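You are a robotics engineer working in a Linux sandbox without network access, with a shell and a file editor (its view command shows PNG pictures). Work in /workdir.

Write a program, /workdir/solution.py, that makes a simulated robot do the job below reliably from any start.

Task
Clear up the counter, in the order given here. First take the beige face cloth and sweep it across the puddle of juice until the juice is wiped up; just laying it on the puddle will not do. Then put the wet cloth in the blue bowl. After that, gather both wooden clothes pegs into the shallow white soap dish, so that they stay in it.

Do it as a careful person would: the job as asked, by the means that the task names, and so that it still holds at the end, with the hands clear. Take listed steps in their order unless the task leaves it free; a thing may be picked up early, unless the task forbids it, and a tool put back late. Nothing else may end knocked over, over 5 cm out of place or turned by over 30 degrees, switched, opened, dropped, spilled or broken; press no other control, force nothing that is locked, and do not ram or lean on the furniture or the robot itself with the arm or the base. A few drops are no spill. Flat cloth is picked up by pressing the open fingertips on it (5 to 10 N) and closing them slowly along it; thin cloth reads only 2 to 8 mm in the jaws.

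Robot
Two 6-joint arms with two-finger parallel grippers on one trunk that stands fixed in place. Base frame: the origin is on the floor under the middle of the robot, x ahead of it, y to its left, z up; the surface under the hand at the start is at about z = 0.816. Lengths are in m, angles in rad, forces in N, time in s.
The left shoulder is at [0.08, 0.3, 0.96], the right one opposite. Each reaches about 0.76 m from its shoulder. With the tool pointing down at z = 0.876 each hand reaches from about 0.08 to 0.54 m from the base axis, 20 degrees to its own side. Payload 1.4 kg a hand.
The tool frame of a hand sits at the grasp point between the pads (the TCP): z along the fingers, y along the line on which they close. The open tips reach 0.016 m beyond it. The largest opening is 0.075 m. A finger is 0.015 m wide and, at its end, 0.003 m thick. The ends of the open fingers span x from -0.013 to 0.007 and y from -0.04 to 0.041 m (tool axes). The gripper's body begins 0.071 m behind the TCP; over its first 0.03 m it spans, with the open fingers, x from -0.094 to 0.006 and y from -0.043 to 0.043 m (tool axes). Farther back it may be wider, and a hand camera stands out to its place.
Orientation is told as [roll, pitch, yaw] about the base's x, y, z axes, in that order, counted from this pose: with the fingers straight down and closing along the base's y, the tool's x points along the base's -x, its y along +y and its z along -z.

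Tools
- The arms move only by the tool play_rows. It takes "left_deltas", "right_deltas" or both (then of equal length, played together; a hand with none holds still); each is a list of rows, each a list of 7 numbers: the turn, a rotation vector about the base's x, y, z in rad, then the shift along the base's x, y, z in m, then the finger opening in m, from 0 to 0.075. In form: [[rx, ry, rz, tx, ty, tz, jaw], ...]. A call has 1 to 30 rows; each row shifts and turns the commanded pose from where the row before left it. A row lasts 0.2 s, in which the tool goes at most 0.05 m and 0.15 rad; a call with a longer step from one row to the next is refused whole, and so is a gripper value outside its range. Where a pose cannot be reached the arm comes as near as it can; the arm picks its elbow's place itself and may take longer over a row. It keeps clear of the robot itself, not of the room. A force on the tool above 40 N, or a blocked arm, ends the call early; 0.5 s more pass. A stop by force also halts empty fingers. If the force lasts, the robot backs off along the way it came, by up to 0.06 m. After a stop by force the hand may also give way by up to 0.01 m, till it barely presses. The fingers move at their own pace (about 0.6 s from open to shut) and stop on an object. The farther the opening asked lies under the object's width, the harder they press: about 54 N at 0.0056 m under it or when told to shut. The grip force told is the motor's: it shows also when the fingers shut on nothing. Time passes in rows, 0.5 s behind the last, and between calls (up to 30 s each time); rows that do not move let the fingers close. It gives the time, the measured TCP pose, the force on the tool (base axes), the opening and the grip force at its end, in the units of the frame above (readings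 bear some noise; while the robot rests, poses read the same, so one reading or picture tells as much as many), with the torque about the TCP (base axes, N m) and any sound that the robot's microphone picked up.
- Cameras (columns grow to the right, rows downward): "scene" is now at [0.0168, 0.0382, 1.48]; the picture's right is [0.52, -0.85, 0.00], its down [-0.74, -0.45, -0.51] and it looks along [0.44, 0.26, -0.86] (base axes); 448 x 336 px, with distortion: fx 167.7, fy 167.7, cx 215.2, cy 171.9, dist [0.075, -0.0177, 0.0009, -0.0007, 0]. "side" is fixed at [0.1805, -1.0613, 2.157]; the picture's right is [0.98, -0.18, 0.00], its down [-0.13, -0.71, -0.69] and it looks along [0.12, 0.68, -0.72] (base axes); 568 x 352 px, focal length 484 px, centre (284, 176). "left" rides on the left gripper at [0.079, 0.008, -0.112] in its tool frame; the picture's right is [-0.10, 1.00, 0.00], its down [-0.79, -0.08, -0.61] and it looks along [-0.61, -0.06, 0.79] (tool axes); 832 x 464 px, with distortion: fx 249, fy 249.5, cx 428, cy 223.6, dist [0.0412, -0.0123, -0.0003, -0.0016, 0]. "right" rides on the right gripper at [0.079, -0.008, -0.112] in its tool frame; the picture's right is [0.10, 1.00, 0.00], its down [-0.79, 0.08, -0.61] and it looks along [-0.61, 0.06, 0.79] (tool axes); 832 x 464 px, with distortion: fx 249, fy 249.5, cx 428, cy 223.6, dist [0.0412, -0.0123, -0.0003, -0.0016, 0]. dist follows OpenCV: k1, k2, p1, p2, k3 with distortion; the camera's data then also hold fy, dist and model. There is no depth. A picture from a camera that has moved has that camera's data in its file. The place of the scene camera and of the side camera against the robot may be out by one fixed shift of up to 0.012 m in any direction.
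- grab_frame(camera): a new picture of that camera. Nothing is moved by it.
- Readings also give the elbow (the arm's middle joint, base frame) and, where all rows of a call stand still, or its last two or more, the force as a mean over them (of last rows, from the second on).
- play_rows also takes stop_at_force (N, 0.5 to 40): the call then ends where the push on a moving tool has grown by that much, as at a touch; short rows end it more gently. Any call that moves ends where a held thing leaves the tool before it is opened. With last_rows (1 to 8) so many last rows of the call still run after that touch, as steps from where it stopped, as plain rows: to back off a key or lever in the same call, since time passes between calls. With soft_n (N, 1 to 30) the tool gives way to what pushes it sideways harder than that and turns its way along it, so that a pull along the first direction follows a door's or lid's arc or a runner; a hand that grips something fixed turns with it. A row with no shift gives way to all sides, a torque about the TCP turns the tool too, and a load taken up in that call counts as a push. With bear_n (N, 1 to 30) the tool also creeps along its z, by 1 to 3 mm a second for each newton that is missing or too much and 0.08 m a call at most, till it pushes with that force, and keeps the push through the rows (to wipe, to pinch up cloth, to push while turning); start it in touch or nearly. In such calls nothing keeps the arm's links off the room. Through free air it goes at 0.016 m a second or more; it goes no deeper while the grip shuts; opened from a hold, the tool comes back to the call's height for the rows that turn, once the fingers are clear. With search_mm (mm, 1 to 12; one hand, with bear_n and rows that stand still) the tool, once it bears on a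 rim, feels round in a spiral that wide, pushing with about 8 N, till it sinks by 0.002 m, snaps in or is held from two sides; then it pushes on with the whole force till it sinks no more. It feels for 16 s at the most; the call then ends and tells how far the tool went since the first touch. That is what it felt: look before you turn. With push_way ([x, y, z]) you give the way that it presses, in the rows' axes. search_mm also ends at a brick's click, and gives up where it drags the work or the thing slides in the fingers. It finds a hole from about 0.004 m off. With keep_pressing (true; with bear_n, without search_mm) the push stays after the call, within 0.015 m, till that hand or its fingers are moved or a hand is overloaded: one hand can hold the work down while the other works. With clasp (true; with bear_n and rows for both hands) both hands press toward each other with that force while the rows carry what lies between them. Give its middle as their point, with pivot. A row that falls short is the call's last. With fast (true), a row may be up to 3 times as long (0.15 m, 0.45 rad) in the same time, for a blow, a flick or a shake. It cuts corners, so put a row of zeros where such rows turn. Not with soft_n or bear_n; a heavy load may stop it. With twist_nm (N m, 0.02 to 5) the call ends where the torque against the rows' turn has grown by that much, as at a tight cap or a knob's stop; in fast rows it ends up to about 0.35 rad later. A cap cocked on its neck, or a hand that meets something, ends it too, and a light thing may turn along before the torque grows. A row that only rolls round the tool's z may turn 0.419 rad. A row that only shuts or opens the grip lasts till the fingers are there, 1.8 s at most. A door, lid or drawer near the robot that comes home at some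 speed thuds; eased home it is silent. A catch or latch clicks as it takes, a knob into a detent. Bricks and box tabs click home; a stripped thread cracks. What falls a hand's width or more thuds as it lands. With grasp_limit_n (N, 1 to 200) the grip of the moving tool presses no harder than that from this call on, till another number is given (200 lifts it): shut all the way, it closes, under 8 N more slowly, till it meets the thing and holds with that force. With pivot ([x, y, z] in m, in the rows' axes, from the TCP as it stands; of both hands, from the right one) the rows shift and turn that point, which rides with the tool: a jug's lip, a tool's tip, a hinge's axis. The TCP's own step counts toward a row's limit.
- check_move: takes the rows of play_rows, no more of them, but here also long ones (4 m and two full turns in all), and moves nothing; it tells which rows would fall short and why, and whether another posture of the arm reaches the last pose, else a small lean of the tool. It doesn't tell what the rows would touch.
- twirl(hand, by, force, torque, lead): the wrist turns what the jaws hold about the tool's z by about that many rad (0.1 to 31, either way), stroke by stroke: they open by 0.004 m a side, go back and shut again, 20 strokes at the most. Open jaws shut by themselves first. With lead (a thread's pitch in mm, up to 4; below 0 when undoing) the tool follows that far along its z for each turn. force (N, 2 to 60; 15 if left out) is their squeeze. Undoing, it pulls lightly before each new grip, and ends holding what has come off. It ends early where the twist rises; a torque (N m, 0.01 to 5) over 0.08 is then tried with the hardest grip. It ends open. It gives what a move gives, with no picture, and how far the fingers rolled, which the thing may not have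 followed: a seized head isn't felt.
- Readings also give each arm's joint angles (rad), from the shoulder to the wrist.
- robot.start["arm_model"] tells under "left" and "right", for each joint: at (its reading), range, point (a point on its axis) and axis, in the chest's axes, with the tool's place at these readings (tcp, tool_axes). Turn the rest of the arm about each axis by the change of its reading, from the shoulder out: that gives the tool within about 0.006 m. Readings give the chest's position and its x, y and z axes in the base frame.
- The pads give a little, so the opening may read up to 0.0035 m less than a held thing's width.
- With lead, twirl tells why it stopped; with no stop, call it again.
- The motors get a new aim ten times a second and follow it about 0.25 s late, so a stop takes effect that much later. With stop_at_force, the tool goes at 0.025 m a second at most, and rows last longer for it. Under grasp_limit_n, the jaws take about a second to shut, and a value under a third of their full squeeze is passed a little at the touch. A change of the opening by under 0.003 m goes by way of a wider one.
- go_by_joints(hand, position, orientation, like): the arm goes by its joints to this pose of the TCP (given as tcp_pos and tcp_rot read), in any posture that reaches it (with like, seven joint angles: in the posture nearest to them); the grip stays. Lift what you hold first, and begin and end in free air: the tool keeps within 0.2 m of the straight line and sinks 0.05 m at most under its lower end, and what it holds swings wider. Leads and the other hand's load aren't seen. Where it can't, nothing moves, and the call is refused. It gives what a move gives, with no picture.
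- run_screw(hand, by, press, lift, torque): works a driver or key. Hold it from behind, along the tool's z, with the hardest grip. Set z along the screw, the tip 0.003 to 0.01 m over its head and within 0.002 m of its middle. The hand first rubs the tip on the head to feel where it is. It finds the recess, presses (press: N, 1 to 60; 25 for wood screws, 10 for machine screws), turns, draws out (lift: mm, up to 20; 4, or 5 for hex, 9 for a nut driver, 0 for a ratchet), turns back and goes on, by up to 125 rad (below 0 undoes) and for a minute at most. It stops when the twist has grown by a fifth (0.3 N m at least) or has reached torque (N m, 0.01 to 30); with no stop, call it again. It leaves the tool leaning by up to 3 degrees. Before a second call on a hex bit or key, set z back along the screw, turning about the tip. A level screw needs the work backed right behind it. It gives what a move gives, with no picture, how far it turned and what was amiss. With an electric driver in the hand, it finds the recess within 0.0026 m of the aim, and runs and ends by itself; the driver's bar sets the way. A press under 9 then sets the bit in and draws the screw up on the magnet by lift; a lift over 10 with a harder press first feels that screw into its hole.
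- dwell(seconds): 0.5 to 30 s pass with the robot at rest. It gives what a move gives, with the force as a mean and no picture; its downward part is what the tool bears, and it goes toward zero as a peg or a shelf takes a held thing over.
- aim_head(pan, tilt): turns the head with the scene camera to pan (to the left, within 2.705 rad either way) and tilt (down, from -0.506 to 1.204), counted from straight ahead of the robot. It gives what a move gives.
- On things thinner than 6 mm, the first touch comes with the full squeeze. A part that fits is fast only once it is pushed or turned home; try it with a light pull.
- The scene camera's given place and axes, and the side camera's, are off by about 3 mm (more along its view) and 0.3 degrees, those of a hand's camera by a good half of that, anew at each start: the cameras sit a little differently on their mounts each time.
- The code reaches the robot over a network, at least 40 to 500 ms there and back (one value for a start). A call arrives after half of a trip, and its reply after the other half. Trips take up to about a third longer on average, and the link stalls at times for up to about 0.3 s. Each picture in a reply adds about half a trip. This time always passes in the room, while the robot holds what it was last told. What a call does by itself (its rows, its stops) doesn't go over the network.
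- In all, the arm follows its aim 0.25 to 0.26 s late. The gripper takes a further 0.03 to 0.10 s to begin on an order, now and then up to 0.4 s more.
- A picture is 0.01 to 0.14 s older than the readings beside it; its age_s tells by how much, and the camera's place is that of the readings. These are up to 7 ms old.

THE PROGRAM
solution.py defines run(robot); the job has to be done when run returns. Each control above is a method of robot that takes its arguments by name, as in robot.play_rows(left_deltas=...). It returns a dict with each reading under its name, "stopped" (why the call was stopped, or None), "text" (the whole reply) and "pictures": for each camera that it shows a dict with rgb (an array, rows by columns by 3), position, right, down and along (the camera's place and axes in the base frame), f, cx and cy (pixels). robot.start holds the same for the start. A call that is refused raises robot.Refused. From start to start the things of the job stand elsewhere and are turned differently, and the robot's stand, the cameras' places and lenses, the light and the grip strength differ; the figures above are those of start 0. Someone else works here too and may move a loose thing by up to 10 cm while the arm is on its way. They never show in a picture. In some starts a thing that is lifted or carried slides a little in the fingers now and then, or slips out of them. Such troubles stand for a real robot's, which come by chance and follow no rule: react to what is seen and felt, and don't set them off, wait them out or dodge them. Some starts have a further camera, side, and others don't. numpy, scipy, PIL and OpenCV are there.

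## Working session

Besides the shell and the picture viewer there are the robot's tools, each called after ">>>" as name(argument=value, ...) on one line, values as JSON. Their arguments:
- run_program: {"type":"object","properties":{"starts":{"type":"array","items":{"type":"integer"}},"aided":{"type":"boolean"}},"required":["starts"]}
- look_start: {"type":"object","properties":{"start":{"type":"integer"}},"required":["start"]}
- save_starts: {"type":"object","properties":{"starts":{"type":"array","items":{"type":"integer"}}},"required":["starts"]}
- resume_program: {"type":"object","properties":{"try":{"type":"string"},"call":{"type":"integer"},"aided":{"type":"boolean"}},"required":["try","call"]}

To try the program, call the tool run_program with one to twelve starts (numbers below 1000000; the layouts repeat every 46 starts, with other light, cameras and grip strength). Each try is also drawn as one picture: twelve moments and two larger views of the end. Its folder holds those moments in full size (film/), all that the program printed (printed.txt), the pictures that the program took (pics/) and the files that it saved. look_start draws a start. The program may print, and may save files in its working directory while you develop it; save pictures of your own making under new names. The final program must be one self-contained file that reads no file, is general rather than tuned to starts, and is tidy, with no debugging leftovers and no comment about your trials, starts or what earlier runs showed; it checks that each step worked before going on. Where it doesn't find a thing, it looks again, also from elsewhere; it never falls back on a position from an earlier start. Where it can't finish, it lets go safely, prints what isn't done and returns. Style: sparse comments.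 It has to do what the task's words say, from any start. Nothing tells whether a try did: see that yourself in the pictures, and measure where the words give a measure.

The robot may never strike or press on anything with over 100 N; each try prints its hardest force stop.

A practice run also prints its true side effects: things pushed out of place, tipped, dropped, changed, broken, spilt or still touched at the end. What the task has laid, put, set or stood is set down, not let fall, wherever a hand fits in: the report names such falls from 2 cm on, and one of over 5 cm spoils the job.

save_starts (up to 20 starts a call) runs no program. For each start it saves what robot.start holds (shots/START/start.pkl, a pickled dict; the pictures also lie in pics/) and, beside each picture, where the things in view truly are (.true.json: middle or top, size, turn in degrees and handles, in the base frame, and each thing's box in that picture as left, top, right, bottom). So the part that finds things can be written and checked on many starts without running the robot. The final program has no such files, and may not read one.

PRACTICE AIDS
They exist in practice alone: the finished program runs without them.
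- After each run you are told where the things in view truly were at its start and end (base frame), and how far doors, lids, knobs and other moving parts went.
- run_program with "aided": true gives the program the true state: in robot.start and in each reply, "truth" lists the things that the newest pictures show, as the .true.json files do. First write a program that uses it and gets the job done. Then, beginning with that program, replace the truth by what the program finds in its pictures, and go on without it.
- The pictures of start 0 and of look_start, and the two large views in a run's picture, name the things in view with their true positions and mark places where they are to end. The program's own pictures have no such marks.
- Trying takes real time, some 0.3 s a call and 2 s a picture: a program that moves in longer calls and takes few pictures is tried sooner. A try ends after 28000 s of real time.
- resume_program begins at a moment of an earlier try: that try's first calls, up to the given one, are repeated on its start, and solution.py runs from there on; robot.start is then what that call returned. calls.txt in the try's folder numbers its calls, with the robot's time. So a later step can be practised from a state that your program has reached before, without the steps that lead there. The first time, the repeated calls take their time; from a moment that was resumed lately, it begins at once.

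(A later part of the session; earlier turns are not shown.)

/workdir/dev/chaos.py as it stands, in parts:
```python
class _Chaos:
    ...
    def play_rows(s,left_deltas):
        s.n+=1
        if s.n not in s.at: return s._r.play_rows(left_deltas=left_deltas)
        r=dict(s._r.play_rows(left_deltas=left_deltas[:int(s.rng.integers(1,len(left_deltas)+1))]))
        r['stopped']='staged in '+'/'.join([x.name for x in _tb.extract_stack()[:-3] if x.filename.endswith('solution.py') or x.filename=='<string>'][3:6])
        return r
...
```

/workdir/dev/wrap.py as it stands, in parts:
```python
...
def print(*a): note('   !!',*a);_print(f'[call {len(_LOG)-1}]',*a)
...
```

View /workdir/runs/038_start1104/film.png

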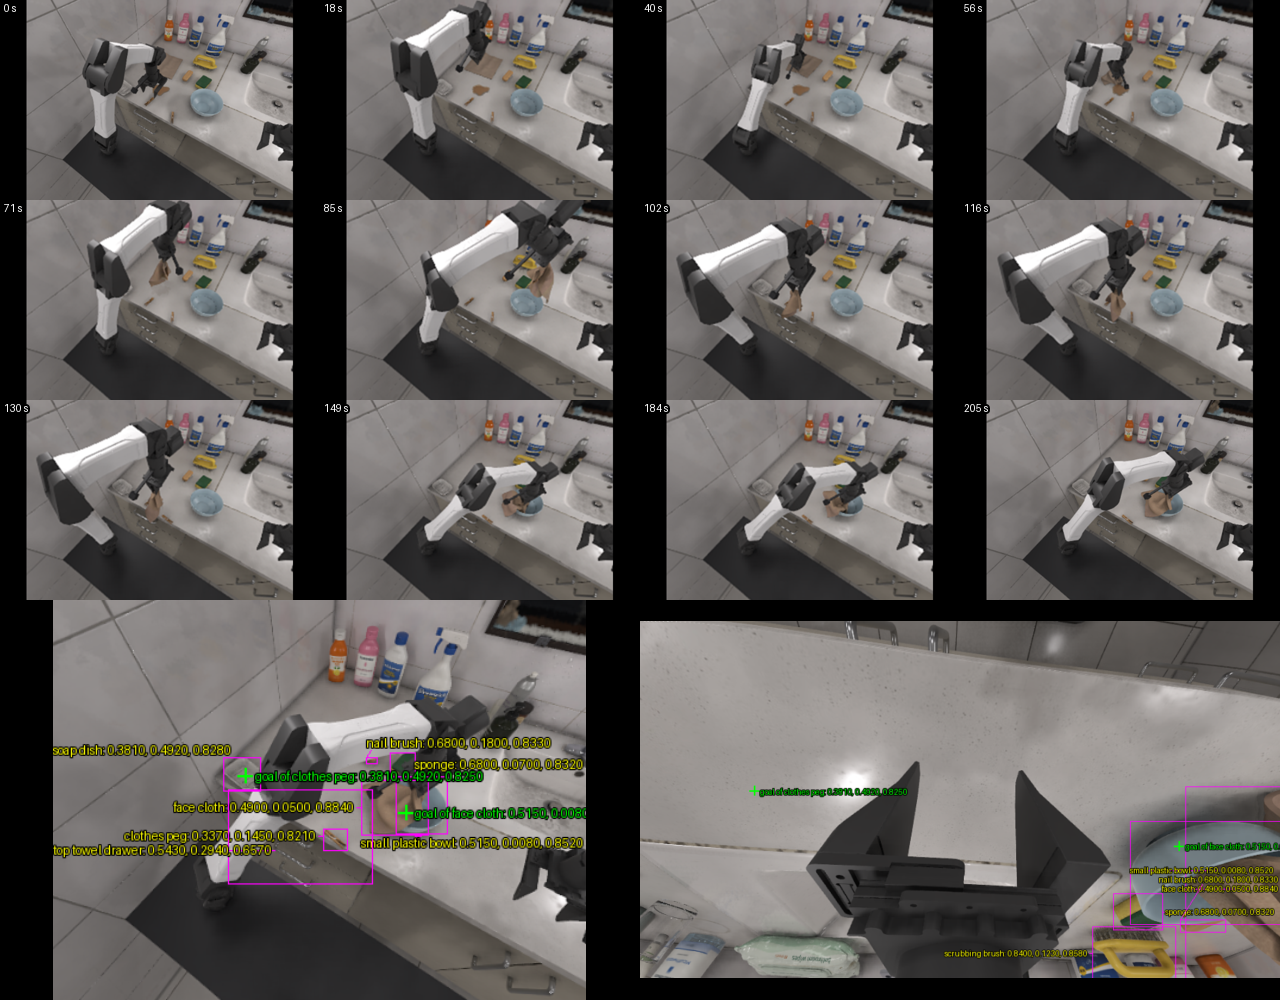

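```bash
cd /workdir; python3 - <<'E'
import cv2, numpy as np
d='runs/038_start1104/pics/'
names=['037','042','045','047','054','062','070','100']
ims=[]
for n in names:
    im=cv2.imread(d+n+'_left.png')
    im=im[0:464,120:760]
    im=im.copy()
    cv2.putText(im,n,(5,25),0,0.8,(0,255,255),2)
    ims.append(im)
rows=[np.hstack(ims[i:i+3]+[np.zeros_like(ims[0])]*(3-len(ims[i:i+3]))) for i in range(0,8,3)]
cv2.imwrite('dev/a.png',np.vstack(rows))
E
```

```text
(no output)
```

View /workdir/dev/a.png

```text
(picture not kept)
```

```bash
cd /workdir; cat src/a_base.py
```

```text
"""Wipe up the juice with the face cloth, put the cloth in the bowl, then the pegs in the soap dish.

The left arm does the work and its camera does the measuring. The wrist's angle error is
read off the room's straight edges, and things are found in plan views of the counter.
"""
from collections import namedtuple
from contextlib import suppress
from copy import copy
from itertools import product

import cv2
import numpy as np
from scipy.spatial import cKDTree
from scipy.spatial.transform import Rotation

COUNTER = 0.816
PEG_LENGTH, PEG_WIDTH, PEG_HEIGHT = 0.072, 0.012, 0.010
DISH_HALF, DISH_CORNER, DISH_HEIGHT = np.array([0.0625, 0.045]), 0.026, 0.024
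IN_DISH, ON_RIM = 0.009, 0.022
BOWL_RADIUS, BOWL_HEIGHT = 0.084, 0.071
WORK_AREA = (0.28, 0.98, -0.32, 0.68)
PEG_AREA = (0.26, 0.76, -0.32, 0.68)
DOWN = np.diag([-1.0, 1.0, -1.0])
UP = np.array([0.0, 0.0, 1.0])
deg = np.radians
norm = np.linalg.norm


class Setback(Exception):
    pass


def turn(vector):
    return cv2.Rodrigues(np.array(vector, float))[0]


def turn_between(start, end):
    return Rotation.from_matrix(end @ start.T).as_rotvec()


def heading(angle):
    return np.array([np.cos(angle), np.sin(angle)])


def at(xy, height):
    return np.array([xy[0], xy[1], COUNTER + height])


def attitude(yaw, lean=0.0, bank=0.0):
    """Tool rotation: the camera faces along yaw, lean swings the fingers that way, bank to the left."""
    return turn([0, 0, yaw]) @ turn([bank, 0, 0]) @ turn([0, -lean, 0]) @ DOWN


def hand_parts(opening):
    """Corner points of the two fingers and of the palm, in the tool frame."""
    half = opening / 2
    sections = [(0.016, -0.013, 0.003), (-0.035, -0.036, 0.016), (-0.071, -0.094, 0.023)]
    finger = np.array([(x, half + y, z) for z, back, thick in sections
                       for x in (back, 0.007) for y in (0, thick)])
    palm = np.array(list(product((-0.094, 0.006), (-0.044, 0.044), (-0.071, -0.101))))
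    return finger, finger * [1, -1, 1], palm


class Arm:
    """Kinematics with narrowed joint ranges: a nearly straight elbow makes the readings unreliable."""

    def __init__(self, model, chest):
        limits = np.array(model["range"])
        self.joints = np.flatnonzero(limits[:, 1] > limits[:, 0])
        self.rest = np.array(model["at"])[self.joints]
        self.points = np.array(model["point"])[self.joints] + chest
        axes = np.array(model["axis"])[self.joints]
        self.axes = axes / norm(axes, axis=1)[:, None]
        self.tcp = np.array(model["tcp"]) + chest
        self.rot = Rotation.from_matrix(np.array(model["tool_axes"]).T).as_matrix()
        self.low = limits[self.joints, 0] + [0.1, 0.1, 0.65, 0.1, 0.1, 0.1]
        self.high = limits[self.joints, 1] - 0.1

    def forward(self, q):
        rot, shift, points, axes = np.eye(3), np.zeros(3), [], []
        for point, axis, angle in zip(self.points, self.axes, q - self.rest):
            points.append(rot @ point + shift)
            axes.append(rot @ axis)
            rot = rot @ turn(axis * angle)
            shift = points[-1] - rot @ point
        return rot @ self.tcp + shift, rot @ self.rot, np.array(points), np.array(axes)

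    def solve(self, pos, rot, guess=None):
        q, last = self.rest if guess is None else guess, np.inf
        for count in range(25):
            now, now_rot, points, axes = self.forward(q)
            error = np.r_[pos - now, 0.3 * turn_between(now_rot, rot)]
            if norm(error) < 3e-4:
                return q
            if count > 5 and norm(error) > 0.95 * last:
                break
            last = norm(error)
            jacobian = np.c_[np.cross(axes, now - points), 0.3 * axes].T
            step = np.linalg.solve(jacobian.T @ jacobian + 2e-5 * np.eye(6), jacobian.T @ error)
            q = np.clip(q + step / max(1.0, np.abs(step).max() / 0.5), self.low, self.high)
        return None

    def bearing(self, pos):
        return np.arctan2(pos[1] - self.points[0, 1], pos[0] - self.points[0, 0])


class Camera:
    def __init__(self, picture):
        self.rgb = np.ascontiguousarray(picture["rgb"], np.uint8)
        self.position = np.array(picture["position"], float)
        self.axes = np.array([picture[key] for key in ("right", "down", "along")], float)
        self.focal = np.array([picture["f"], picture.get("fy", picture["f"])])
        self.centre = np.array([picture["cx"], picture["cy"]])
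        self.dist = np.array(picture.get("dist", np.zeros(5)), float)

    def project(self, points):
        local = (np.asarray(points) - self.position) @ self.axes.T
        flat = local[..., :2] / np.maximum(local[..., 2:], 1e-3)
        x, y = flat[..., 0], flat[..., 1]
        k1, k2, p1, p2, k3 = self.dist
        r2 = np.minimum(x * x + y * y, 4.0)
        radial = 1 + r2 * (k1 + r2 * (k2 + r2 * k3))
        bent = np.stack([x * radial + 2 * p1 * x * y + p2 * (r2 + 2 * x * x),
                         y * radial + p1 * (r2 + 2 * y * y) + 2 * p2 * x * y], -1)
        return np.clip(bent * self.focal + self.centre, -5000, 5000)

    def rays(self, pixels):
        matrix = np.diag([*self.focal, 1.0])
        matrix[:2, 2] = self.centre
        flat = cv2.undistortPoints(np.array(pixels, float).reshape(-1, 1, 2), matrix, self.dist)
        return np.c_[flat.reshape(-1, 2), np.ones(len(flat))] @ self.axes

    def outline(self, points):
        mask = np.zeros(self.rgb.shape[:2], np.uint8)
        cv2.fillConvexPoly(mask, cv2.convexHull(self.project(points).round().astype(np.int32)), 1)
        return mask > 0

    def edge_planes(self, hidden):
        """Normals of the planes through the camera and each straight edge, and the edges' lengths."""
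        grey = cv2.cvtColor(self.rgb, cv2.COLOR_RGB2GRAY)
        grey = np.clip(grey * (192 / max(np.median(grey), 40)) - 50, 0, 255).astype(np.uint8)
        lines = cv2.createLineSegmentDetector(cv2.LSD_REFINE_STD, 0.8, 0.6, 1.0).detect(grey)[0]
        if lines is None:
            return np.zeros((0, 3)), np.zeros(0)
        lines = lines.reshape(-1, 2, 2)
        length = norm(lines[:, 0] - lines[:, 1], axis=1)
        column, row = np.clip(lines.mean(1), 0, np.array(grey.shape[::-1]) - 1).astype(int).T
        keep = (length > 18) & ~hidden[row, column]
        normals = np.cross(self.rays(lines[:, 0]), self.rays(lines[:, 1]))[keep]
        return normals / norm(normals, axis=1)[:, None], np.minimum(length[keep], 150)


class WristError:
    """Offsets of the three wrist joints that make the room's edges run along the base axes."""

    def __init__(self):
        self.offsets = np.zeros(3)
        self.samples = []

    def add(self, normals, weights, wrist_axes):
        self.samples = self.samples[:3] + self.samples[3:][-8:] + [(normals, weights, wrist_axes)]
        if len(self.samples) <= 3:
            grid = np.array(list(product(deg(np.arange(-9.0, 9.1)), repeat=3)))
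            score = np.zeros(len(grid))
            for normals, weights, axes in self.samples:
                turns = Rotation.from_rotvec(grid @ axes).as_matrix().astype(np.float32)
                miss = np.abs(turns @ normals.T.astype(np.float32)).min(1)
                score += np.exp(-0.5 * (miss / 0.012) ** 2) @ weights
            self.offsets = grid[np.argmax(score * np.exp(-0.5 * (norm(grid, axis=1) / 0.25) ** 2))]
        for spread in (0.012, 0.009, 0.007, 0.007):
            matrix, gradient = np.eye(3), np.zeros(3)
            for normals, weights, axes in self.samples:
                turned = normals @ turn(self.offsets @ axes).T
                nearest = np.eye(3)[np.abs(turned).argmin(1)]
                miss = (turned * nearest).sum(1)
                jacobian = np.cross(turned, nearest) @ axes.T
                weighted = jacobian.T * weights * np.exp(-0.5 * (miss / spread) ** 2)
                matrix += weighted @ jacobian
                gradient += weighted @ miss
            self.offsets = self.offsets - np.linalg.solve(matrix, gradient)

    def rotation(self, wrist_axes):
        return turn(self.offsets @ wrist_axes)


def disc(size):
    size = int(size) | 1
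    return cv2.getStructuringElement(cv2.MORPH_ELLIPSE, (size, size))


def morph(mask, operation, size):
    return cv2.morphologyEx(mask.astype(np.uint8), operation, disc(size)) > 0


def grow(mask, size):
    return morph(mask, cv2.MORPH_DILATE, size)


def blobs(mask, least):
    count, labels, stats, _ = cv2.connectedComponentsWithStats(mask.astype(np.uint8))
    order = sorted(range(1, count), key=lambda label: -stats[label, cv2.CC_STAT_AREA])
    return [labels == label for label in order if stats[label, cv2.CC_STAT_AREA] >= least]


def depth_inside(mask):
    return cv2.distanceTransform(np.pad(mask, 1).astype(np.uint8), cv2.DIST_L2, 5)[1:-1, 1:-1]


class View:
    """A picture as log brightness, warmth (red over blue) and yellowness, with the hand masked out."""

    def __init__(self, camera, hidden, cast=None):
        self.camera, self.hidden = camera, hidden
        red, green, blue = np.log(cv2.GaussianBlur(camera.rgb.astype(np.float32), (0, 0), 0.6) + 8).transpose(2, 0, 1)
        self.layers = np.dstack([(red + green + blue) / 3, red - blue, green - (red + blue) / 2, ~hidden])
        if cast is None:
            plan = self.plan(0, cell=0.004)
            bright = plan.seen & (plan.light >= np.median(plan.light[plan.seen]))
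            cast = np.median(plan.warm[bright]), np.median(plan.yellow[bright])
        self.cast = cast
        self.layers[..., 1:3] -= cast

    def plan(self, height, area=WORK_AREA, cell=0.002):
        return Plan(self, height, area, cell)

    def raised(self, xy, height):
        """Where the line of sight to a point of the counter passes that height."""
        eye = self.camera.position
        return xy + (eye[:2] - xy) * height / (eye[2] - COUNTER)


class Plan:
    """A view resampled on a level plane: rows run along x, columns along y."""

    def __init__(self, view, height, area, cell):
        self.cell = cell
        self.xs, self.ys = np.arange(area[0], area[1], cell), np.arange(area[2], area[3], cell)
        self.xy = np.dstack(np.meshgrid(self.xs, self.ys, indexing="ij"))
        points = np.dstack([self.xy, np.full(self.xy.shape[:2], COUNTER + height)])
        self.pixels = view.camera.project(points).astype(np.float32)
        self.light, self.warm, self.yellow, seen = self.sample(view.layers).transpose(2, 0, 1).copy()
        self.seen = seen > 0.99

    def sample(self, image):
        return cv2.remap(image.astype(np.float32), self.pixels, None, cv2.INTER_LINEAR)

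    def cells(self, length):
        return max(1, round(length / self.cell))

    def blobs(self, mask, area):
        return blobs(mask, area / self.cell ** 2)


def around(xy, reach):
    return xy[0] - reach, xy[0] + reach, xy[1] - reach, xy[1] + reach


class Hand:
    """Moves the left hand in true poses and takes its pictures."""

    def __init__(self, robot):
        self.robot, self.reading = robot, robot.start
        self.arm = Arm(robot.start["arm_model"]["left"], np.array(robot.start["chest position"]))
        self.error = WristError()
        self.jaw = float(np.clip(self.opening, 0, 0.075))
        self.cast = None
        self.take_pose()

    def take_pose(self):
        self.target, self.target_rot = self.pos, self.read_rot

    @property
    def pos(self):
        return np.array(self.reading["left_tcp_pos"], float)

    @property
    def read_rot(self):
        return Rotation.from_euler("xyz", self.reading["left_tcp_rot"]).as_matrix() @ DOWN

    @property
    def fix(self):
        return self.error.rotation(self.wrist_axes)

    @property
    def wrist_axes(self):
        return self.arm.forward(np.array(self.reading["left_joint angles"])[self.arm.joints])[3][3:]

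    @property
    def goal(self):
        return self.target, self.fix @ self.target_rot

    @property
    def opening(self):
        return self.reading["left_opening"]

    def aim(self, pos, rot):
        """The rotation to ask for so that the tool truly has rot, or None where it is out of reach."""
        asked = self.fix.T @ rot
        q = self.arm.solve(pos, asked)
        if q is not None:
            asked = self.error.rotation(self.arm.forward(q)[3][3:]).T @ rot
            q = self.arm.solve(pos, asked, q)
        return None if q is None else asked

    def reaches(self, pos, rot):
        return self.aim(pos, rot) is not None

    def leaned(self, pos, rot):
        """Rot, leaned away from the shoulder as little as it takes to reach pos."""
        side = np.r_[heading(self.arm.bearing(pos) - np.pi / 2), 0]
        for coarse in range(0, 97, 8):
            if self.reaches(pos, turn(side * deg(coarse)) @ rot):
                options = (turn(side * deg(fine)) @ rot for fine in range(max(coarse - 6, 0), coarse + 1, 2))
                return next(option for option in options if self.reaches(pos, option))
        raise Setback("a place is out of reach")

    def posture(self, pos, rot):
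        """The tool's tilt and yaw against the line from the shoulder, which blend within the wrist's range."""
        local = turn(-self.arm.bearing(pos) * UP) @ rot @ DOWN
        axis = np.cross(UP, local[:, 2])
        tilt = axis / max(norm(axis), 1e-9) * np.arctan2(norm(axis), local[2, 2])
        spin = turn(-tilt) @ local
        return tilt + np.arctan2(spin[1, 0], spin[0, 0]) * UP

    def rotation(self, pos, posture):
        return turn(self.arm.bearing(pos) * UP) @ turn(posture * (1 - UP)) @ turn(posture * UP) @ DOWN

    def course(self, poses, step):
        """Close-set poses on straight lines through the given ones, leaned wherever the reach calls for it."""
        course, (start, start_rot) = [], self.goal
        for end, end_rot in poses:
            first, last = self.posture(start, start_rot), self.posture(end, end_rot)
            count = int(max(norm(end - start) / step, norm(last - first) / 0.11) + 0.999)
            for part in np.linspace(0, 1, count + 1)[1:]:
                pos = start + part * (end - start)
                course.append((pos, self.leaned(pos, self.rotation(pos, first + part * (last - first)))))
            start, start_rot = end, end_rot
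        return course

    def play(self, rows):
        for first in range(0, len(rows), 30):
            part = [[float(value) for value in row] for row in rows[first:first + 30]]
            self.reading = self.robot.play_rows(left_deltas=part)
            self.jaw = part[-1][6]
            for row in part:
                self.target, self.target_rot = self.target + row[3:6], turn(row[:3]) @ self.target_rot
            short = "out of reach" in self.reading["text"] or norm(self.target - self.pos) > 0.06
            if self.reading["stopped"] or short:
                self.take_pose()
                raise Setback(f"a move was cut short ({self.reading['stopped'] or 'the arm fell behind'})")

    def follow(self, course, jaw=None):
        pos, asked, rows = self.target, self.target_rot, []
        for point, rot in course:
            wanted = self.aim(point, rot)
            delta = np.r_[turn_between(asked, wanted), point - pos]
            pieces = int(norm(delta[:3]) / 0.14) + 1
            rows += [[*delta / pieces, self.jaw if jaw is None else jaw]] * pieces
            pos, asked = point, wanted
        self.play(rows)

    def move(self, *poses, step=0.015):
        self.follow(self.course(poses, step))

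    def shift(self, offset, step=0.01):
        count = int(norm(offset) / step) + 1
        self.play([[0, 0, 0, *np.array(offset) / count, self.jaw]] * count)

    def approach(self, pos, rot, tolerance=0.003):
        """Go to a nearby pose and take up what the soft joints leave between the tool and pos."""
        self.move((pos + np.clip(self.target - self.pos, -0.025, 0.025), rot), step=0.012)
        for _ in range(3):
            if norm(pos - self.pos) > tolerance:
                self.shift(np.clip(pos - self.pos, -0.012, 0.012))

    def press(self, depth, give):
        """Go down by depth, and on until the tips bear: the force shows it, or the soft arm trails by give."""
        self.shift(-depth * UP, 0.006)
        for _ in range(3):
            if self.pos[2] - self.target[2] < give and self.reading["left_wrist_force"][2] < 4.5:
                self.shift(-0.006 * UP)

    def set_jaw(self, *openings):
        self.play([[0] * 6 + [opening] for opening in openings])

    def view(self, picture):
        camera = Camera(picture)
        hidden = np.zeros(camera.rgb.shape[:2], bool)
        barrel = np.array(list(product((-0.075, -0.013), (-0.031, 0.031), (-0.09, -0.16))))
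        for part in (*hand_parts(self.opening), barrel):
            hidden |= camera.outline(self.pos + part @ self.read_rot.T)
        hidden = grow(hidden, 13)
        self.error.add(*camera.edge_planes(hidden), self.wrist_axes)
        fix = self.fix
        camera.position = self.pos + fix @ (camera.position - self.pos)
        camera.axes = camera.axes @ fix.T
        return View(camera, hidden, self.cast)

    def look(self):
        return self.view(self.robot.grab_frame(camera="left")["pictures"]["left"])
```

```bash
cd /workdir; cp solution.py dev/final_v6.py; cp -r src src_v6; cat > solution.py <<'E'
def show(r, tag):
    print(tag, {k: r[k] for k in ("left_tcp_pos", "left_tcp_rot", "left_opening", "left_finger_force", "left_wrist_force")})

def run(robot):
    show(robot.start, "start")
    print(robot.start["text"][:900])
    robot.grab_frame(camera="left")
    robot.grab_frame(camera="scene")
    j = robot.start["left_opening"]
    r = robot.play_rows(left_deltas=[[0, 0, 0, 0, 0, 0.0125, j]] * 4); show(r, "up")
    robot.grab_frame(camera="left")
    r = robot.play_rows(left_deltas=[[0, 0, 0, 0, 0, 0.015, j]] * 4); show(r, "up")
    robot.grab_frame(camera="left")
    robot.grab_frame(camera="scene")
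    r = robot.play_rows(left_deltas=[[0, 0, 0, 0, 0, 0, 0.055]] * 3); show(r, "55")
    robot.grab_frame(camera="left")
    r = robot.play_rows(left_deltas=[[0, 0, 0, 0, 0, 0, 0.075]] * 3); show(r, "75")
    robot.grab_frame(camera="left")
    robot.grab_frame(camera="scene")
E
```

```text
(no output)
```

>>> resume_program(try="038_start1104", call=36)

```text
start 1104: the program ran to its end; ended at 102 s after 12 calls; force stops 0; side effects: none; picture: runs/039_start1104/film.png
truly, at the start (base frame, m): face cloth middle [0.715, 0.378, 0.82]; small plastic bowl middle [0.515, 0.008, 0.852], turned 176.0 degrees; clothes peg middle [0.385, 0.293, 0.821], turned -11.0 degrees; soap dish middle [0.381, 0.492, 0.828], turned -101.0 degrees; clothes peg middle [0.361, 0.126, 0.821], turned 22.0 degrees; top towel drawer middle [0.543, 0.294, 0.657], slid to 0.0 (shut 0.0, open 0.4); nail brush middle [0.68, 0.18, 0.833], turned -5.0 degrees; sponge middle [0.68, 0.07, 0.832]
truly, at the end (base frame, m): face cloth middle [0.514, 0.001, 0.848]; small plastic bowl middle [0.515, 0.008, 0.852], turned 176.0 degrees; clothes peg middle [0.382, 0.28, 0.821], turned -48.0 degrees; soap dish middle [0.381, 0.492, 0.828], turned -101.0 degrees; clothes peg middle [0.361, 0.126, 0.821], turned 22.0 degrees; sponge middle [0.68, 0.07, 0.832]; nail brush middle [0.68, 0.18, 0.833], turned -5.0 degrees; scrubbing brush middle [0.84, 0.123, 0.858], turned -85.0 degrees; top towel drawer middle [0.543, 0.294, 0.657], slid to 0.0 (shut 0.0, open 0.4)
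truly, parts that move: top towel drawer slides from 0 (shut) to 400 (open) mm: 0 at the start, 0 to 0 on the way, 0 at the end; shower gel bottle flip lid turns from 0 (shut) to 150 (open) degrees: -0 at the start, -0 to -0 on the way, -0 at the end; conditioner bottle flip lid turns from 0 (shut) to 150 (open) degrees: -0 at the start, -0 to -0 on the way, -0 at the end; cream cleaner flip lid turns from 0 (shut) to 150 (open) degrees: -0 at the start, -0 to -0 on the way, -0 at the end; second towel drawer slides from 0 (shut) to 400 (open) mm: 0 at the start, 0 to 0 on the way, 0 at the end; spray bottle trigger turns from 0 (shut) to 20 (open) degrees: -0 at the start, -0 to -0 on the way, -0 at the end; soap pump slides from 0 (shut) to 15 (open) mm: -0 at the start, -0 to -0 on the way, -0 at the end
start {'left_tcp_pos': [0.5023, 0.0209, 0.8819], 'left_tcp_rot': [0.012, -0.312, -0.527], 'left_opening': 0.0287, 'left_finger_force': 0.0, 'left_wrist_force': [-6.0, 3.1, -1.0]}
time_s: 94.3
left_tcp_pos: [0.5023, 0.0209, 0.8819]
left_tcp_rot: [0.012, -0.312, -0.527]
left_wrist_force: [-6.0, 3.1, -1.0]
left_mean force: [-6.87, 3.99, -1.13]
left_wrist_torque: [0.03, -0.06, 0.07]
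left_opening: 0.0287
left_finger_force: 0.0
left_joint angles: [0.567, 0.983, 0.0, 0.757, 1.089, 1.595, 0.038]
left_elbow: [0.2625, 0.1708, 1.1042]
right_tcp_pos: [0.3978, -0.2999, 0.8843]
right_tcp_rot: [0.005, -0.002, 0.003]
right_wrist_force: [-0.5, 0.1, -0.4]
right_mean force: [0.04, -0.04, -0.06]
right_wrist_torque: [0.0, -0.05, 0.01]
right_opening: 0.0747
right_finger_force: 0.2
right_joint angles: [-0.002, 0.468, 0.0, 1.627, 1.044, 1.566, -0.005]
right_elbow: [0.1976, -0.2998, 1.1967]
left joints allow a turn about the tool's z of: [2.094, -2.094]
chest position: [-0.0, 0.0001, 0.9601]
chest axes: [[1.0, 0.0, 0.0], [0.0, 1.0, 0.0], [0.0, 0.0, 1.0]]
head pan, tilt: [0.552, 0.993]
up {'left_tcp_pos': [0.5038, 0.02, 0.9341], 'left_tcp_rot': [0.012, -0.328, -0.532], 'left_opening': 0.0287, 'left_finger_force': 0.0, 'left_wrist_force': [-1.5, 1.0, -0.2]}
up {'left_tcp_pos': [0.5045, 0.0195, 0.9394], 'left_tcp_rot': [0.012, -0.342, -0.532], 'left_opening': 0.0287, 'left_finger_force': 0.0, 'left_wrist_force': [-3.0, 2.3, 0.9]}
55 {'left_tcp_pos': [0.4983, 0.0231, 0.9173], 'left_tcp_rot': [0.014, -0.276, -0.533], 'left_opening': 0.0547, 'left_finger_force': 0.0, 'left_wrist_force': [3.4, -1.4, -3.1]}
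75 {'left_tcp_pos': [0.5023, 0.0206, 0.9263], 'left_tcp_rot': [0.012, -0.311, -0.532], 'left_opening': 0.0745, 'left_finger_force': 0.2, 'left_wrist_force': [-2.9, 2.0, -0.9]}
```

```bash
cd /workdir; ls runs/039_start1104/pics; cat runs/039_start1104/calls.txt | tail -15; python3 - <<'E'
import cv2, numpy as np, glob
d='runs/039_start1104/pics/'
fs=sorted(glob.glob(d+'*_left.png'))
ims=[]
for f in fs[-6:]:
    im=cv2.imread(f)
    im=im[0:464,120:760].copy()
    cv2.putText(im,f[-12:-9],(5,25),0,0.8,(0,255,255),2)
    ims.append(im)
rows=[np.hstack(ims[i:i+3]+[np.zeros_like(ims[0])]*(3-len(ims[i:i+3]))) for i in range(0,len(ims),3)]
cv2.imwrite('dev/a.png',np.vstack(rows))
E
```

```text
051_left.json
051_left.png
052_scene.json
052_scene.png
054_left.json
054_left.png
056_left.json
056_left.png
057_scene.json
057_scene.png
059_left.json
059_left.png
061_left.json
061_left.png
062_scene.json
062_scene.png
34 92.6 s play_rows
35 92.7 s grab_frame
36 94.3 s play_rows
37 94.5 s grab_frame
38 94.8 s grab_frame
39 96.4 s play_rows
40 96.6 s grab_frame
41 97.6 s play_rows
42 97.8 s grab_frame
43 98.1 s grab_frame
44 99.7 s play_rows
45 99.8 s grab_frame
46 101.5 s play_rows
47 101.7 s grab_frame
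48 102.0 s grab_frame
```

View /workdir/dev/a.png

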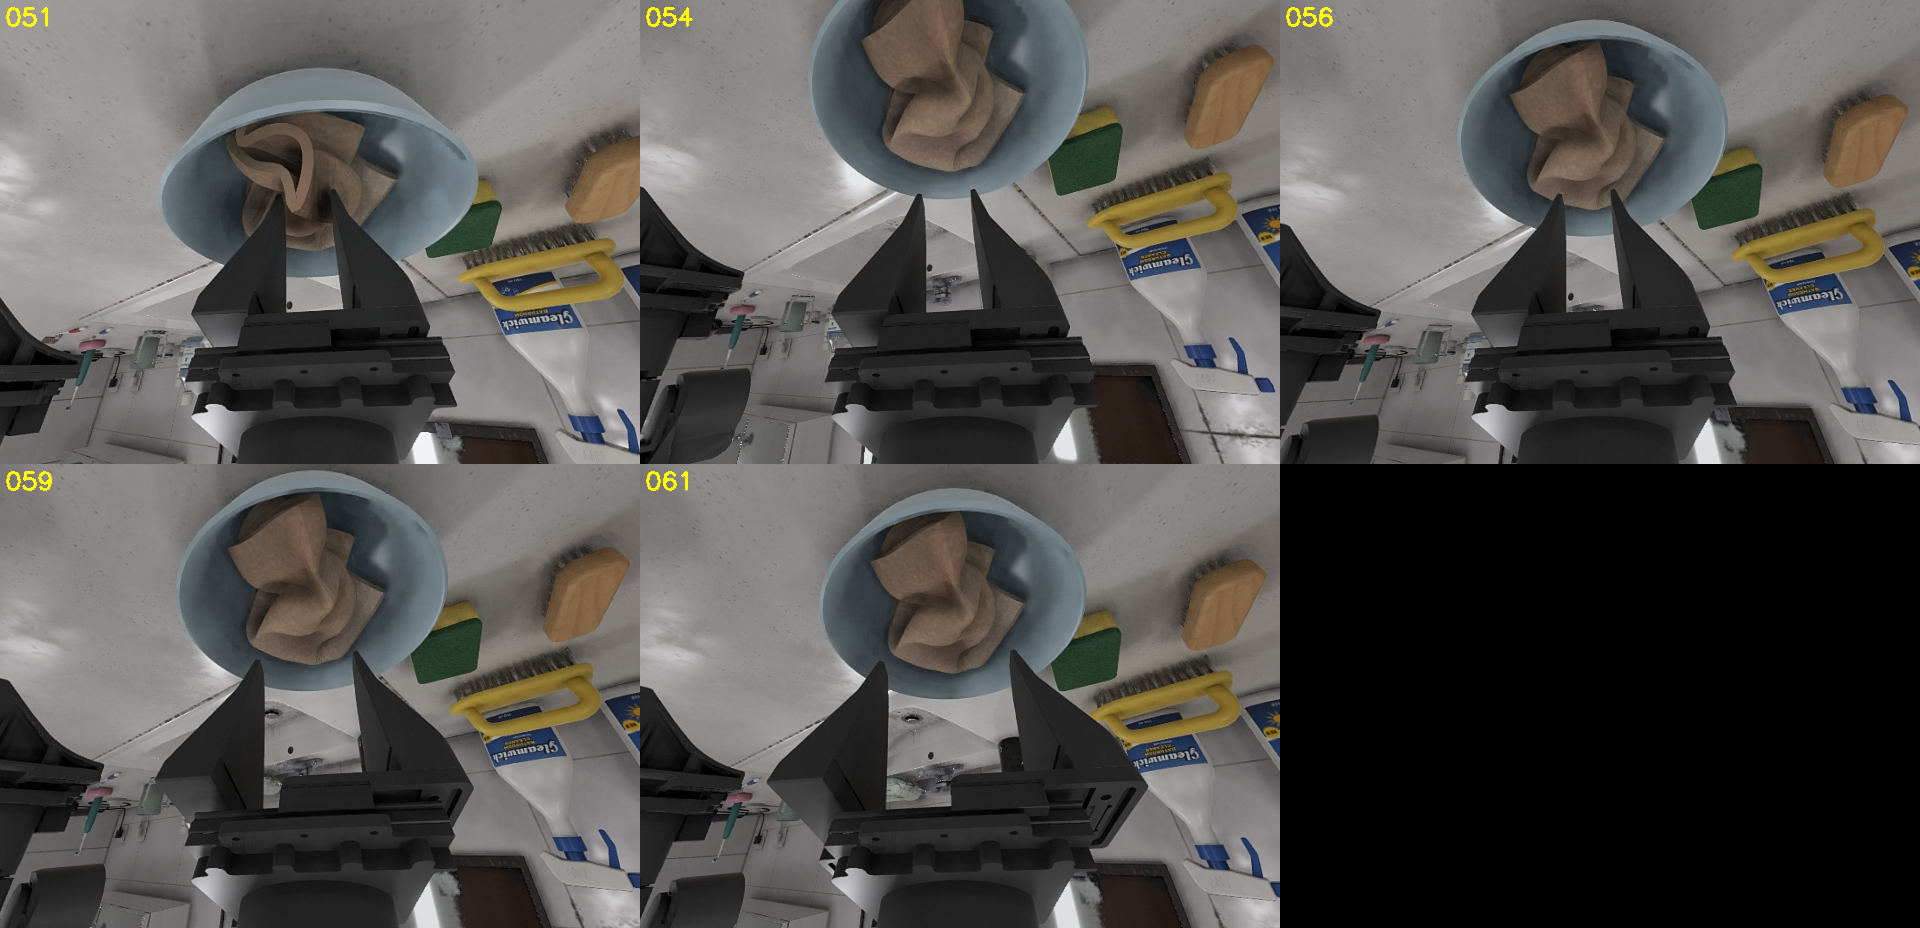

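```bash
cd /workdir; cat > solution.py <<'E'
def show(r, tag):
    print(tag, {k: r[k] for k in ("left_tcp_pos", "left_tcp_rot", "left_opening", "left_finger_force", "left_wrist_force")})

def run(robot):
    show(robot.start, "start")
    robot.grab_frame(camera="left")
    robot.grab_frame(camera="scene")
E
python3 - <<'E'
import cv2, numpy as np, glob
fs=sorted(glob.glob('/workdir/runs/038_start1104/film/*.png'))
ims=[]
for f in fs[5:]:
    im=cv2.imread(f); print(f, im.shape)
    h,w=im.shape[:2]
    im=cv2.resize(im[int(h*0.1):int(h*0.7), int(w*0.35):int(w*0.85)],None,fx=2.8,fy=2.8,interpolation=cv2.INTER_CUBIC)
    cv2.putText(im,f.split('/')[-1],(5,25),0,0.8,(0,255,255),2)
    ims.append(im)
rows=[np.hstack(ims[i:i+3]+[np.zeros_like(ims[0])]*(3-len(ims[i:i+3]))) for i in range(0,len(ims),3)]
cv2.imwrite('/workdir/dev/a.png',np.vstack(rows))
E
```

```text
/workdir/runs/038_start1104/film/05_85s.png (400, 640, 3)
/workdir/runs/038_start1104/film/06_102s.png (400, 640, 3)
/workdir/runs/038_start1104/film/07_116s.png (400, 640, 3)
/workdir/runs/038_start1104/film/08_130s.png (400, 640, 3)
/workdir/runs/038_start1104/film/09_149s.png (400, 640, 3)
/workdir/runs/038_start1104/film/10_184s.png (400, 640, 3)
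/workdir/runs/038_start1104/film/11_205s.png (400, 640, 3)
```

>>> resume_program(try="038_start1104", call=38)

```text
start 1104: the program ran to its end; ended at 101 s after 2 calls; force stops 0; side effects: none; picture: runs/040_start1104/film.png
truly, at the start (base frame, m): face cloth middle [0.715, 0.378, 0.82]; small plastic bowl middle [0.515, 0.008, 0.852], turned 176.0 degrees; clothes peg middle [0.385, 0.293, 0.821], turned -11.0 degrees; soap dish middle [0.381, 0.492, 0.828], turned -101.0 degrees; clothes peg middle [0.361, 0.126, 0.821], turned 22.0 degrees; top towel drawer middle [0.543, 0.294, 0.657], slid to 0.0 (shut 0.0, open 0.4); nail brush middle [0.68, 0.18, 0.833], turned -5.0 degrees; sponge middle [0.68, 0.07, 0.832]
truly, at the end (base frame, m): face cloth middle [0.514, 0.001, 0.848]; small plastic bowl middle [0.515, 0.008, 0.852], turned 176.0 degrees; clothes peg middle [0.382, 0.28, 0.821], turned -48.0 degrees; soap dish middle [0.381, 0.492, 0.828], turned -101.0 degrees; clothes peg middle [0.361, 0.126, 0.821], turned 22.0 degrees; nail brush middle [0.68, 0.18, 0.833], turned -5.0 degrees; sponge middle [0.68, 0.07, 0.832]
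truly, parts that move: top towel drawer slides from 0 (shut) to 400 (open) mm: 0 at the start, 0 to 0 on the way, 0 at the end
start {'left_tcp_pos': [0.3214, 0.2169, 1.0427], 'left_tcp_rot': [0.019, -0.181, 0.017], 'left_opening': 0.0287, 'left_finger_force': 0.1, 'left_wrist_force': [-0.7, -1.0, -0.9]}
```

View /workdir/dev/a.png

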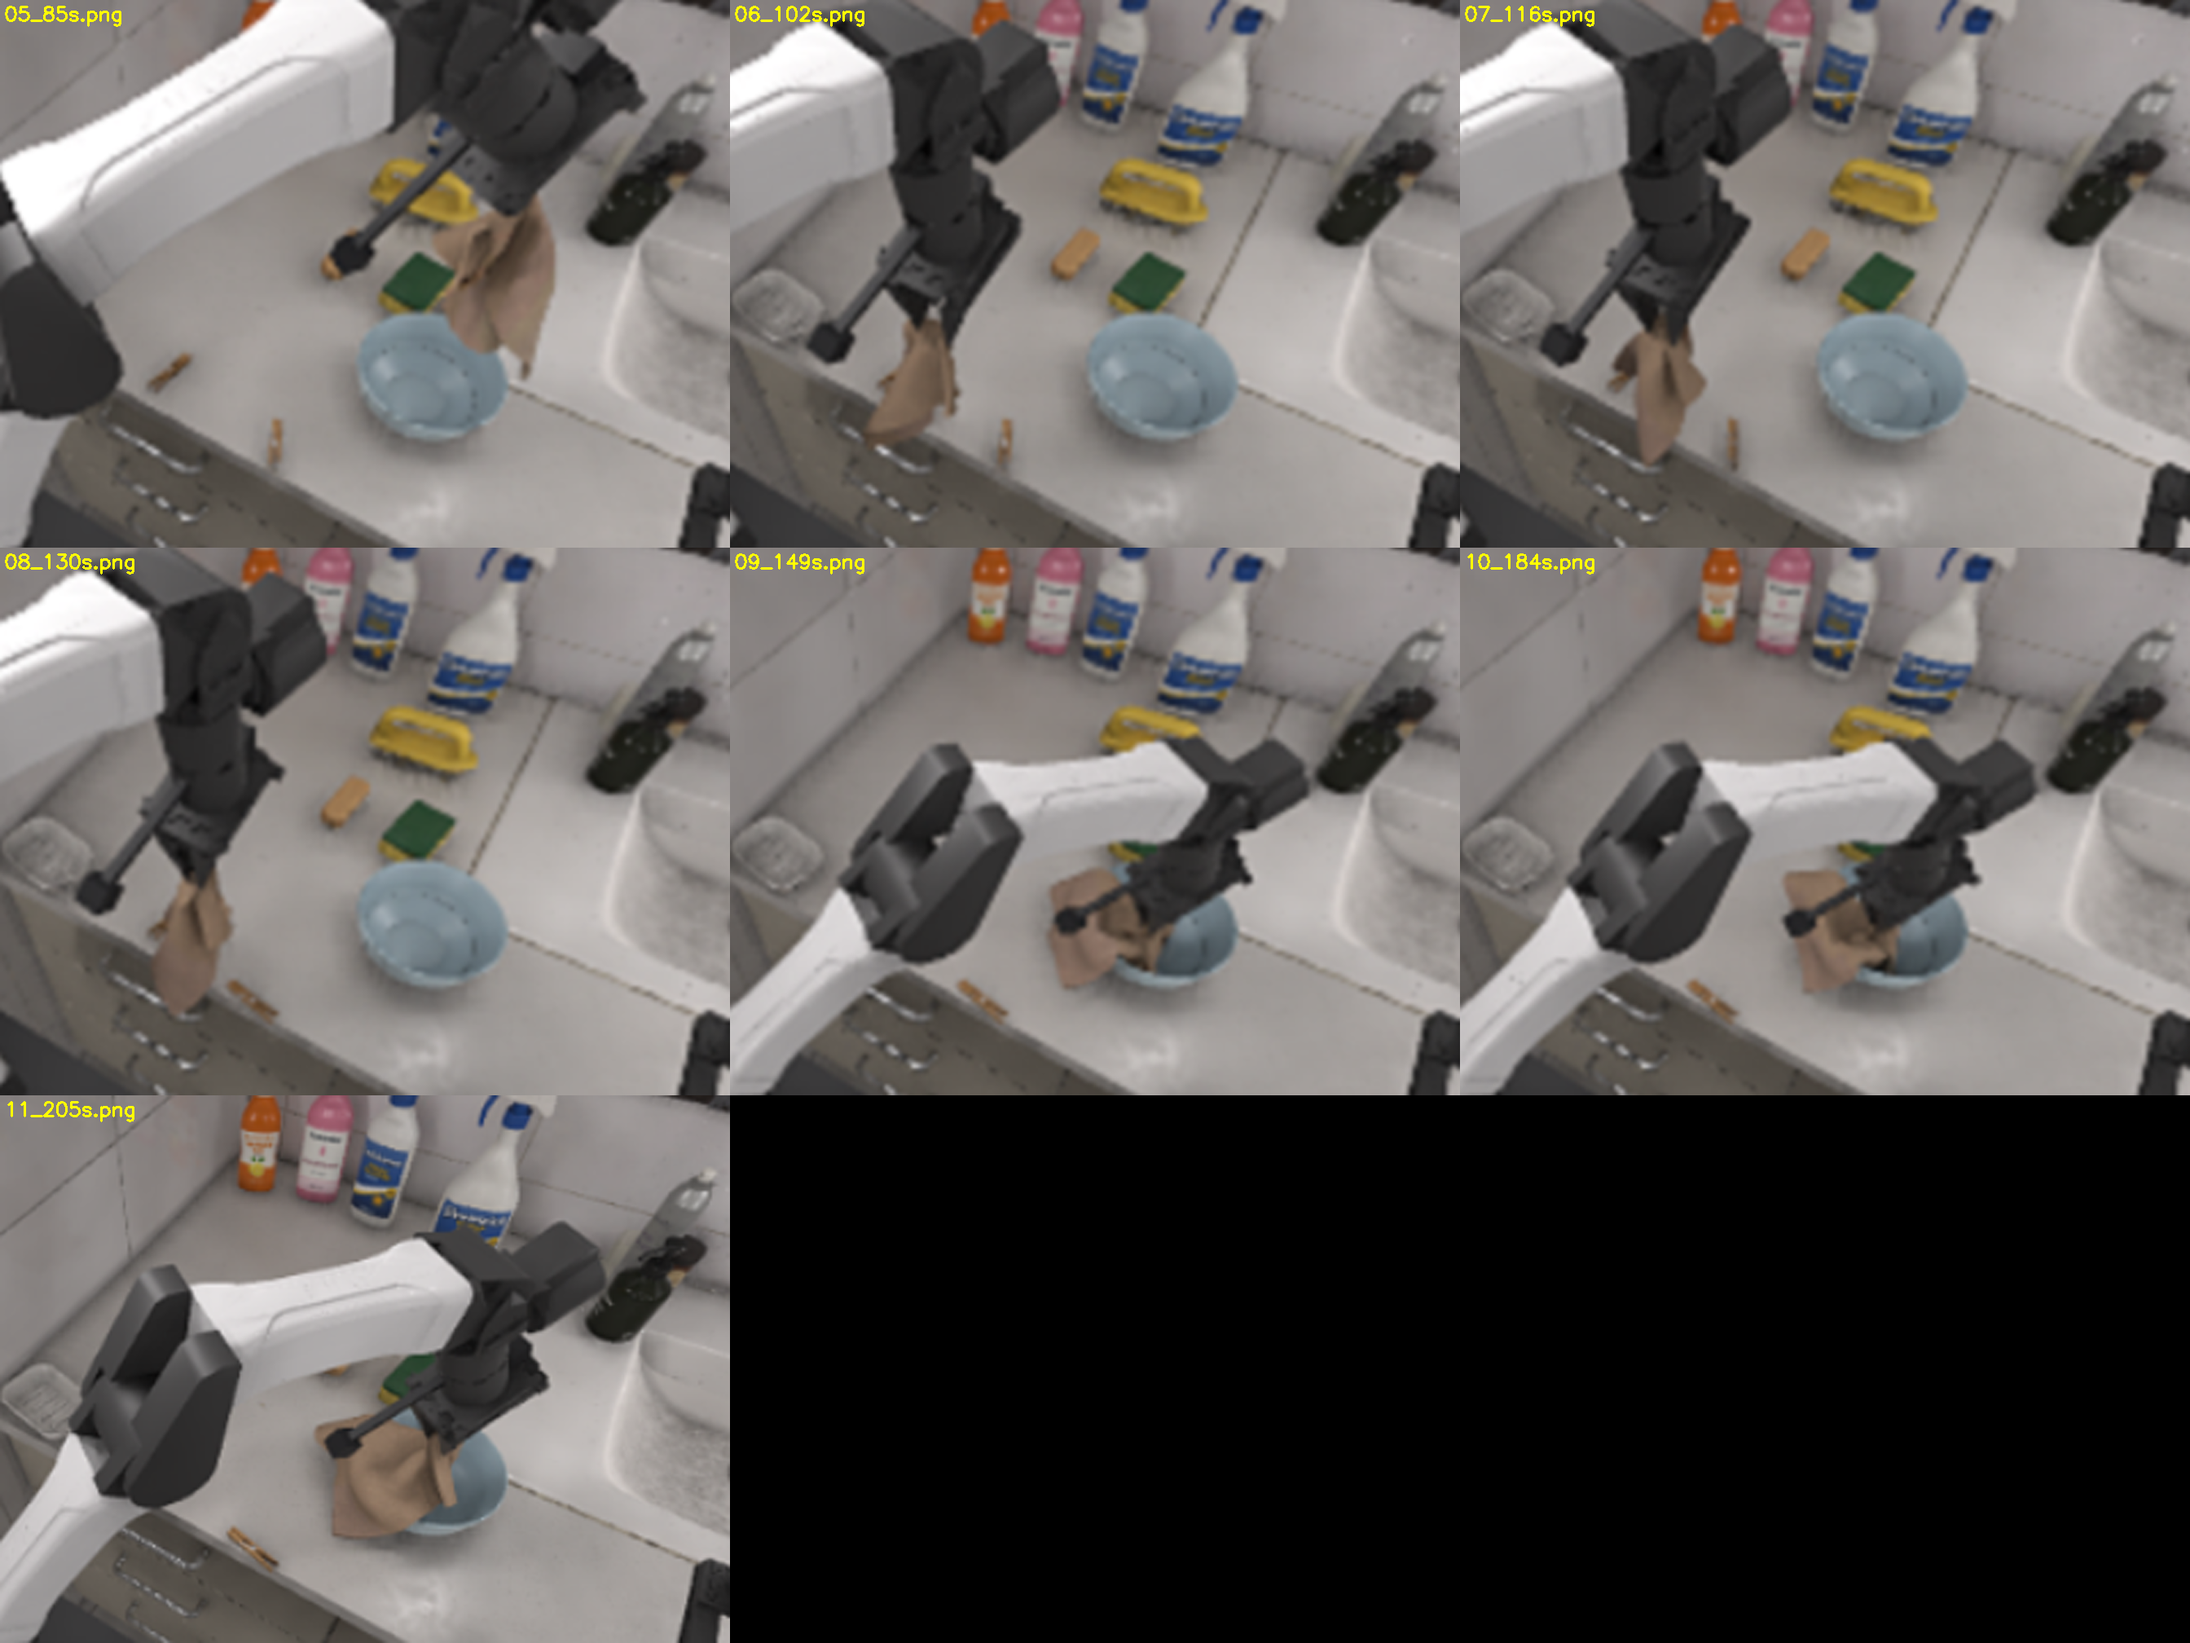

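```bash
cd /workdir; python3 - <<'E'
import cv2, numpy as np
d='runs/038_start1104/pics/'
names=['037','047','054','062','070','077','084','092','100']
ims=[]
for n in names:
    im=cv2.imread(d+n+'_left.png')
    im=cv2.resize(im[150:270,360:500],None,fx=4.5,fy=4.5,interpolation=cv2.INTER_CUBIC)
    im=np.clip((im/255.)**0.7*255*1.15,0,255).astype(np.uint8)
    cv2.putText(im,n,(5,25),0,0.8,(0,255,255),2)
    ims.append(im)
rows=[np.hstack(ims[i:i+3]) for i in range(0,9,3)]
cv2.imwrite('dev/a.png',np.vstack(rows))
E
grep -n "def find_held" -A22 src/b_find.py; grep -n "def find_stowed" -A50 src/b_find.py
```

```text
193:def find_held(view, pos):
194-    """The pixels of what hangs from the fingertips."""
195-    beige = morph((view.layers[..., 1] > 0.08) & ~view.hidden, cv2.MORPH_OPEN, 5)
196-    column = view.camera.outline(pos + list(product((-0.025, 0.025), (-0.025, 0.025), (0, -0.1))))
197-    return np.any([blob for blob in blobs(beige, 200) if blob[column].any()] + [np.zeros_like(column)], axis=0)
198-
199-
200-def sideways_hang(view, pos, yaw):
201-    """How far to one side of the fingers the middle of the cloth hangs."""
202-    plan, side = view.plan(pos[2] - COUNTER - 0.12, around(pos, 0.15)), heading(yaw + np.pi / 2)
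203-    across = (plan.xy[plan.sample(find_held(view, pos)) > 0.5] - pos[:2]) @ side
204-    return side * np.clip(np.percentile(across, [2, 98]).mean() if len(across) else 0, -0.02, 0.02)
205-
206-
207-def find_stowed(view, bowl):
208-    """Points of the cloth in or over the bowl, at the height of its rim."""
209-    plan = view.plan(bowl.rim, around(bowl.xy, 0.2))
210-    inner = norm(plan.xy - bowl.xy, axis=2) < BOWL_RADIUS - 0.015
211-    beige = morph(tinted(plan, 0.08), cv2.MORPH_OPEN, 5)
212-    return plan.xy[np.any([blob for blob in plan.blobs(beige, 3e-4) if blob[inner].any()] + [inner & False], axis=0)]
213-
214-
215-def find_overhang(view, bowl):
207:def find_stowed(view, bowl):
208-    """Points of the cloth in or over the bowl, at the height of its rim."""
209-    plan = view.plan(bowl.rim, around(bowl.xy, 0.2))
210-    inner = norm(plan.xy - bowl.xy, axis=2) < BOWL_RADIUS - 0.015
211-    beige = morph(tinted(plan, 0.08), cv2.MORPH_OPEN, 5)
212-    return plan.xy[np.any([blob for blob in plan.blobs(beige, 3e-4) if blob[inner].any()] + [inner & False], axis=0)]
213-
214-
215-def find_overhang(view, bowl):
216-    """The direction in which cloth hangs over the half of the rim that faces the camera, if any does."""
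217-    offsets = find_stowed(view, bowl) - bowl.xy
218-    facing = offsets @ (view.camera.position[:2] - bowl.xy) > 0
219-    outside = offsets[facing & (norm(offsets, axis=1) > BOWL_RADIUS + 0.003)]
220-    return outside.mean(0) / norm(outside.mean(0)) if len(outside) > 60 else None
221-
222-
223-def find_clutter(view):
224-    """Points of the counter that coloured or dark things cover."""
225-    plan = view.plan(0, cell=0.005)
226-    odd = (np.abs(plan.warm) > 0.3) | (np.abs(plan.yellow) > 0.12)
227-    return plan.xy[morph(odd & plan.seen, cv2.MORPH_OPEN, plan.cells(0.025))]
```

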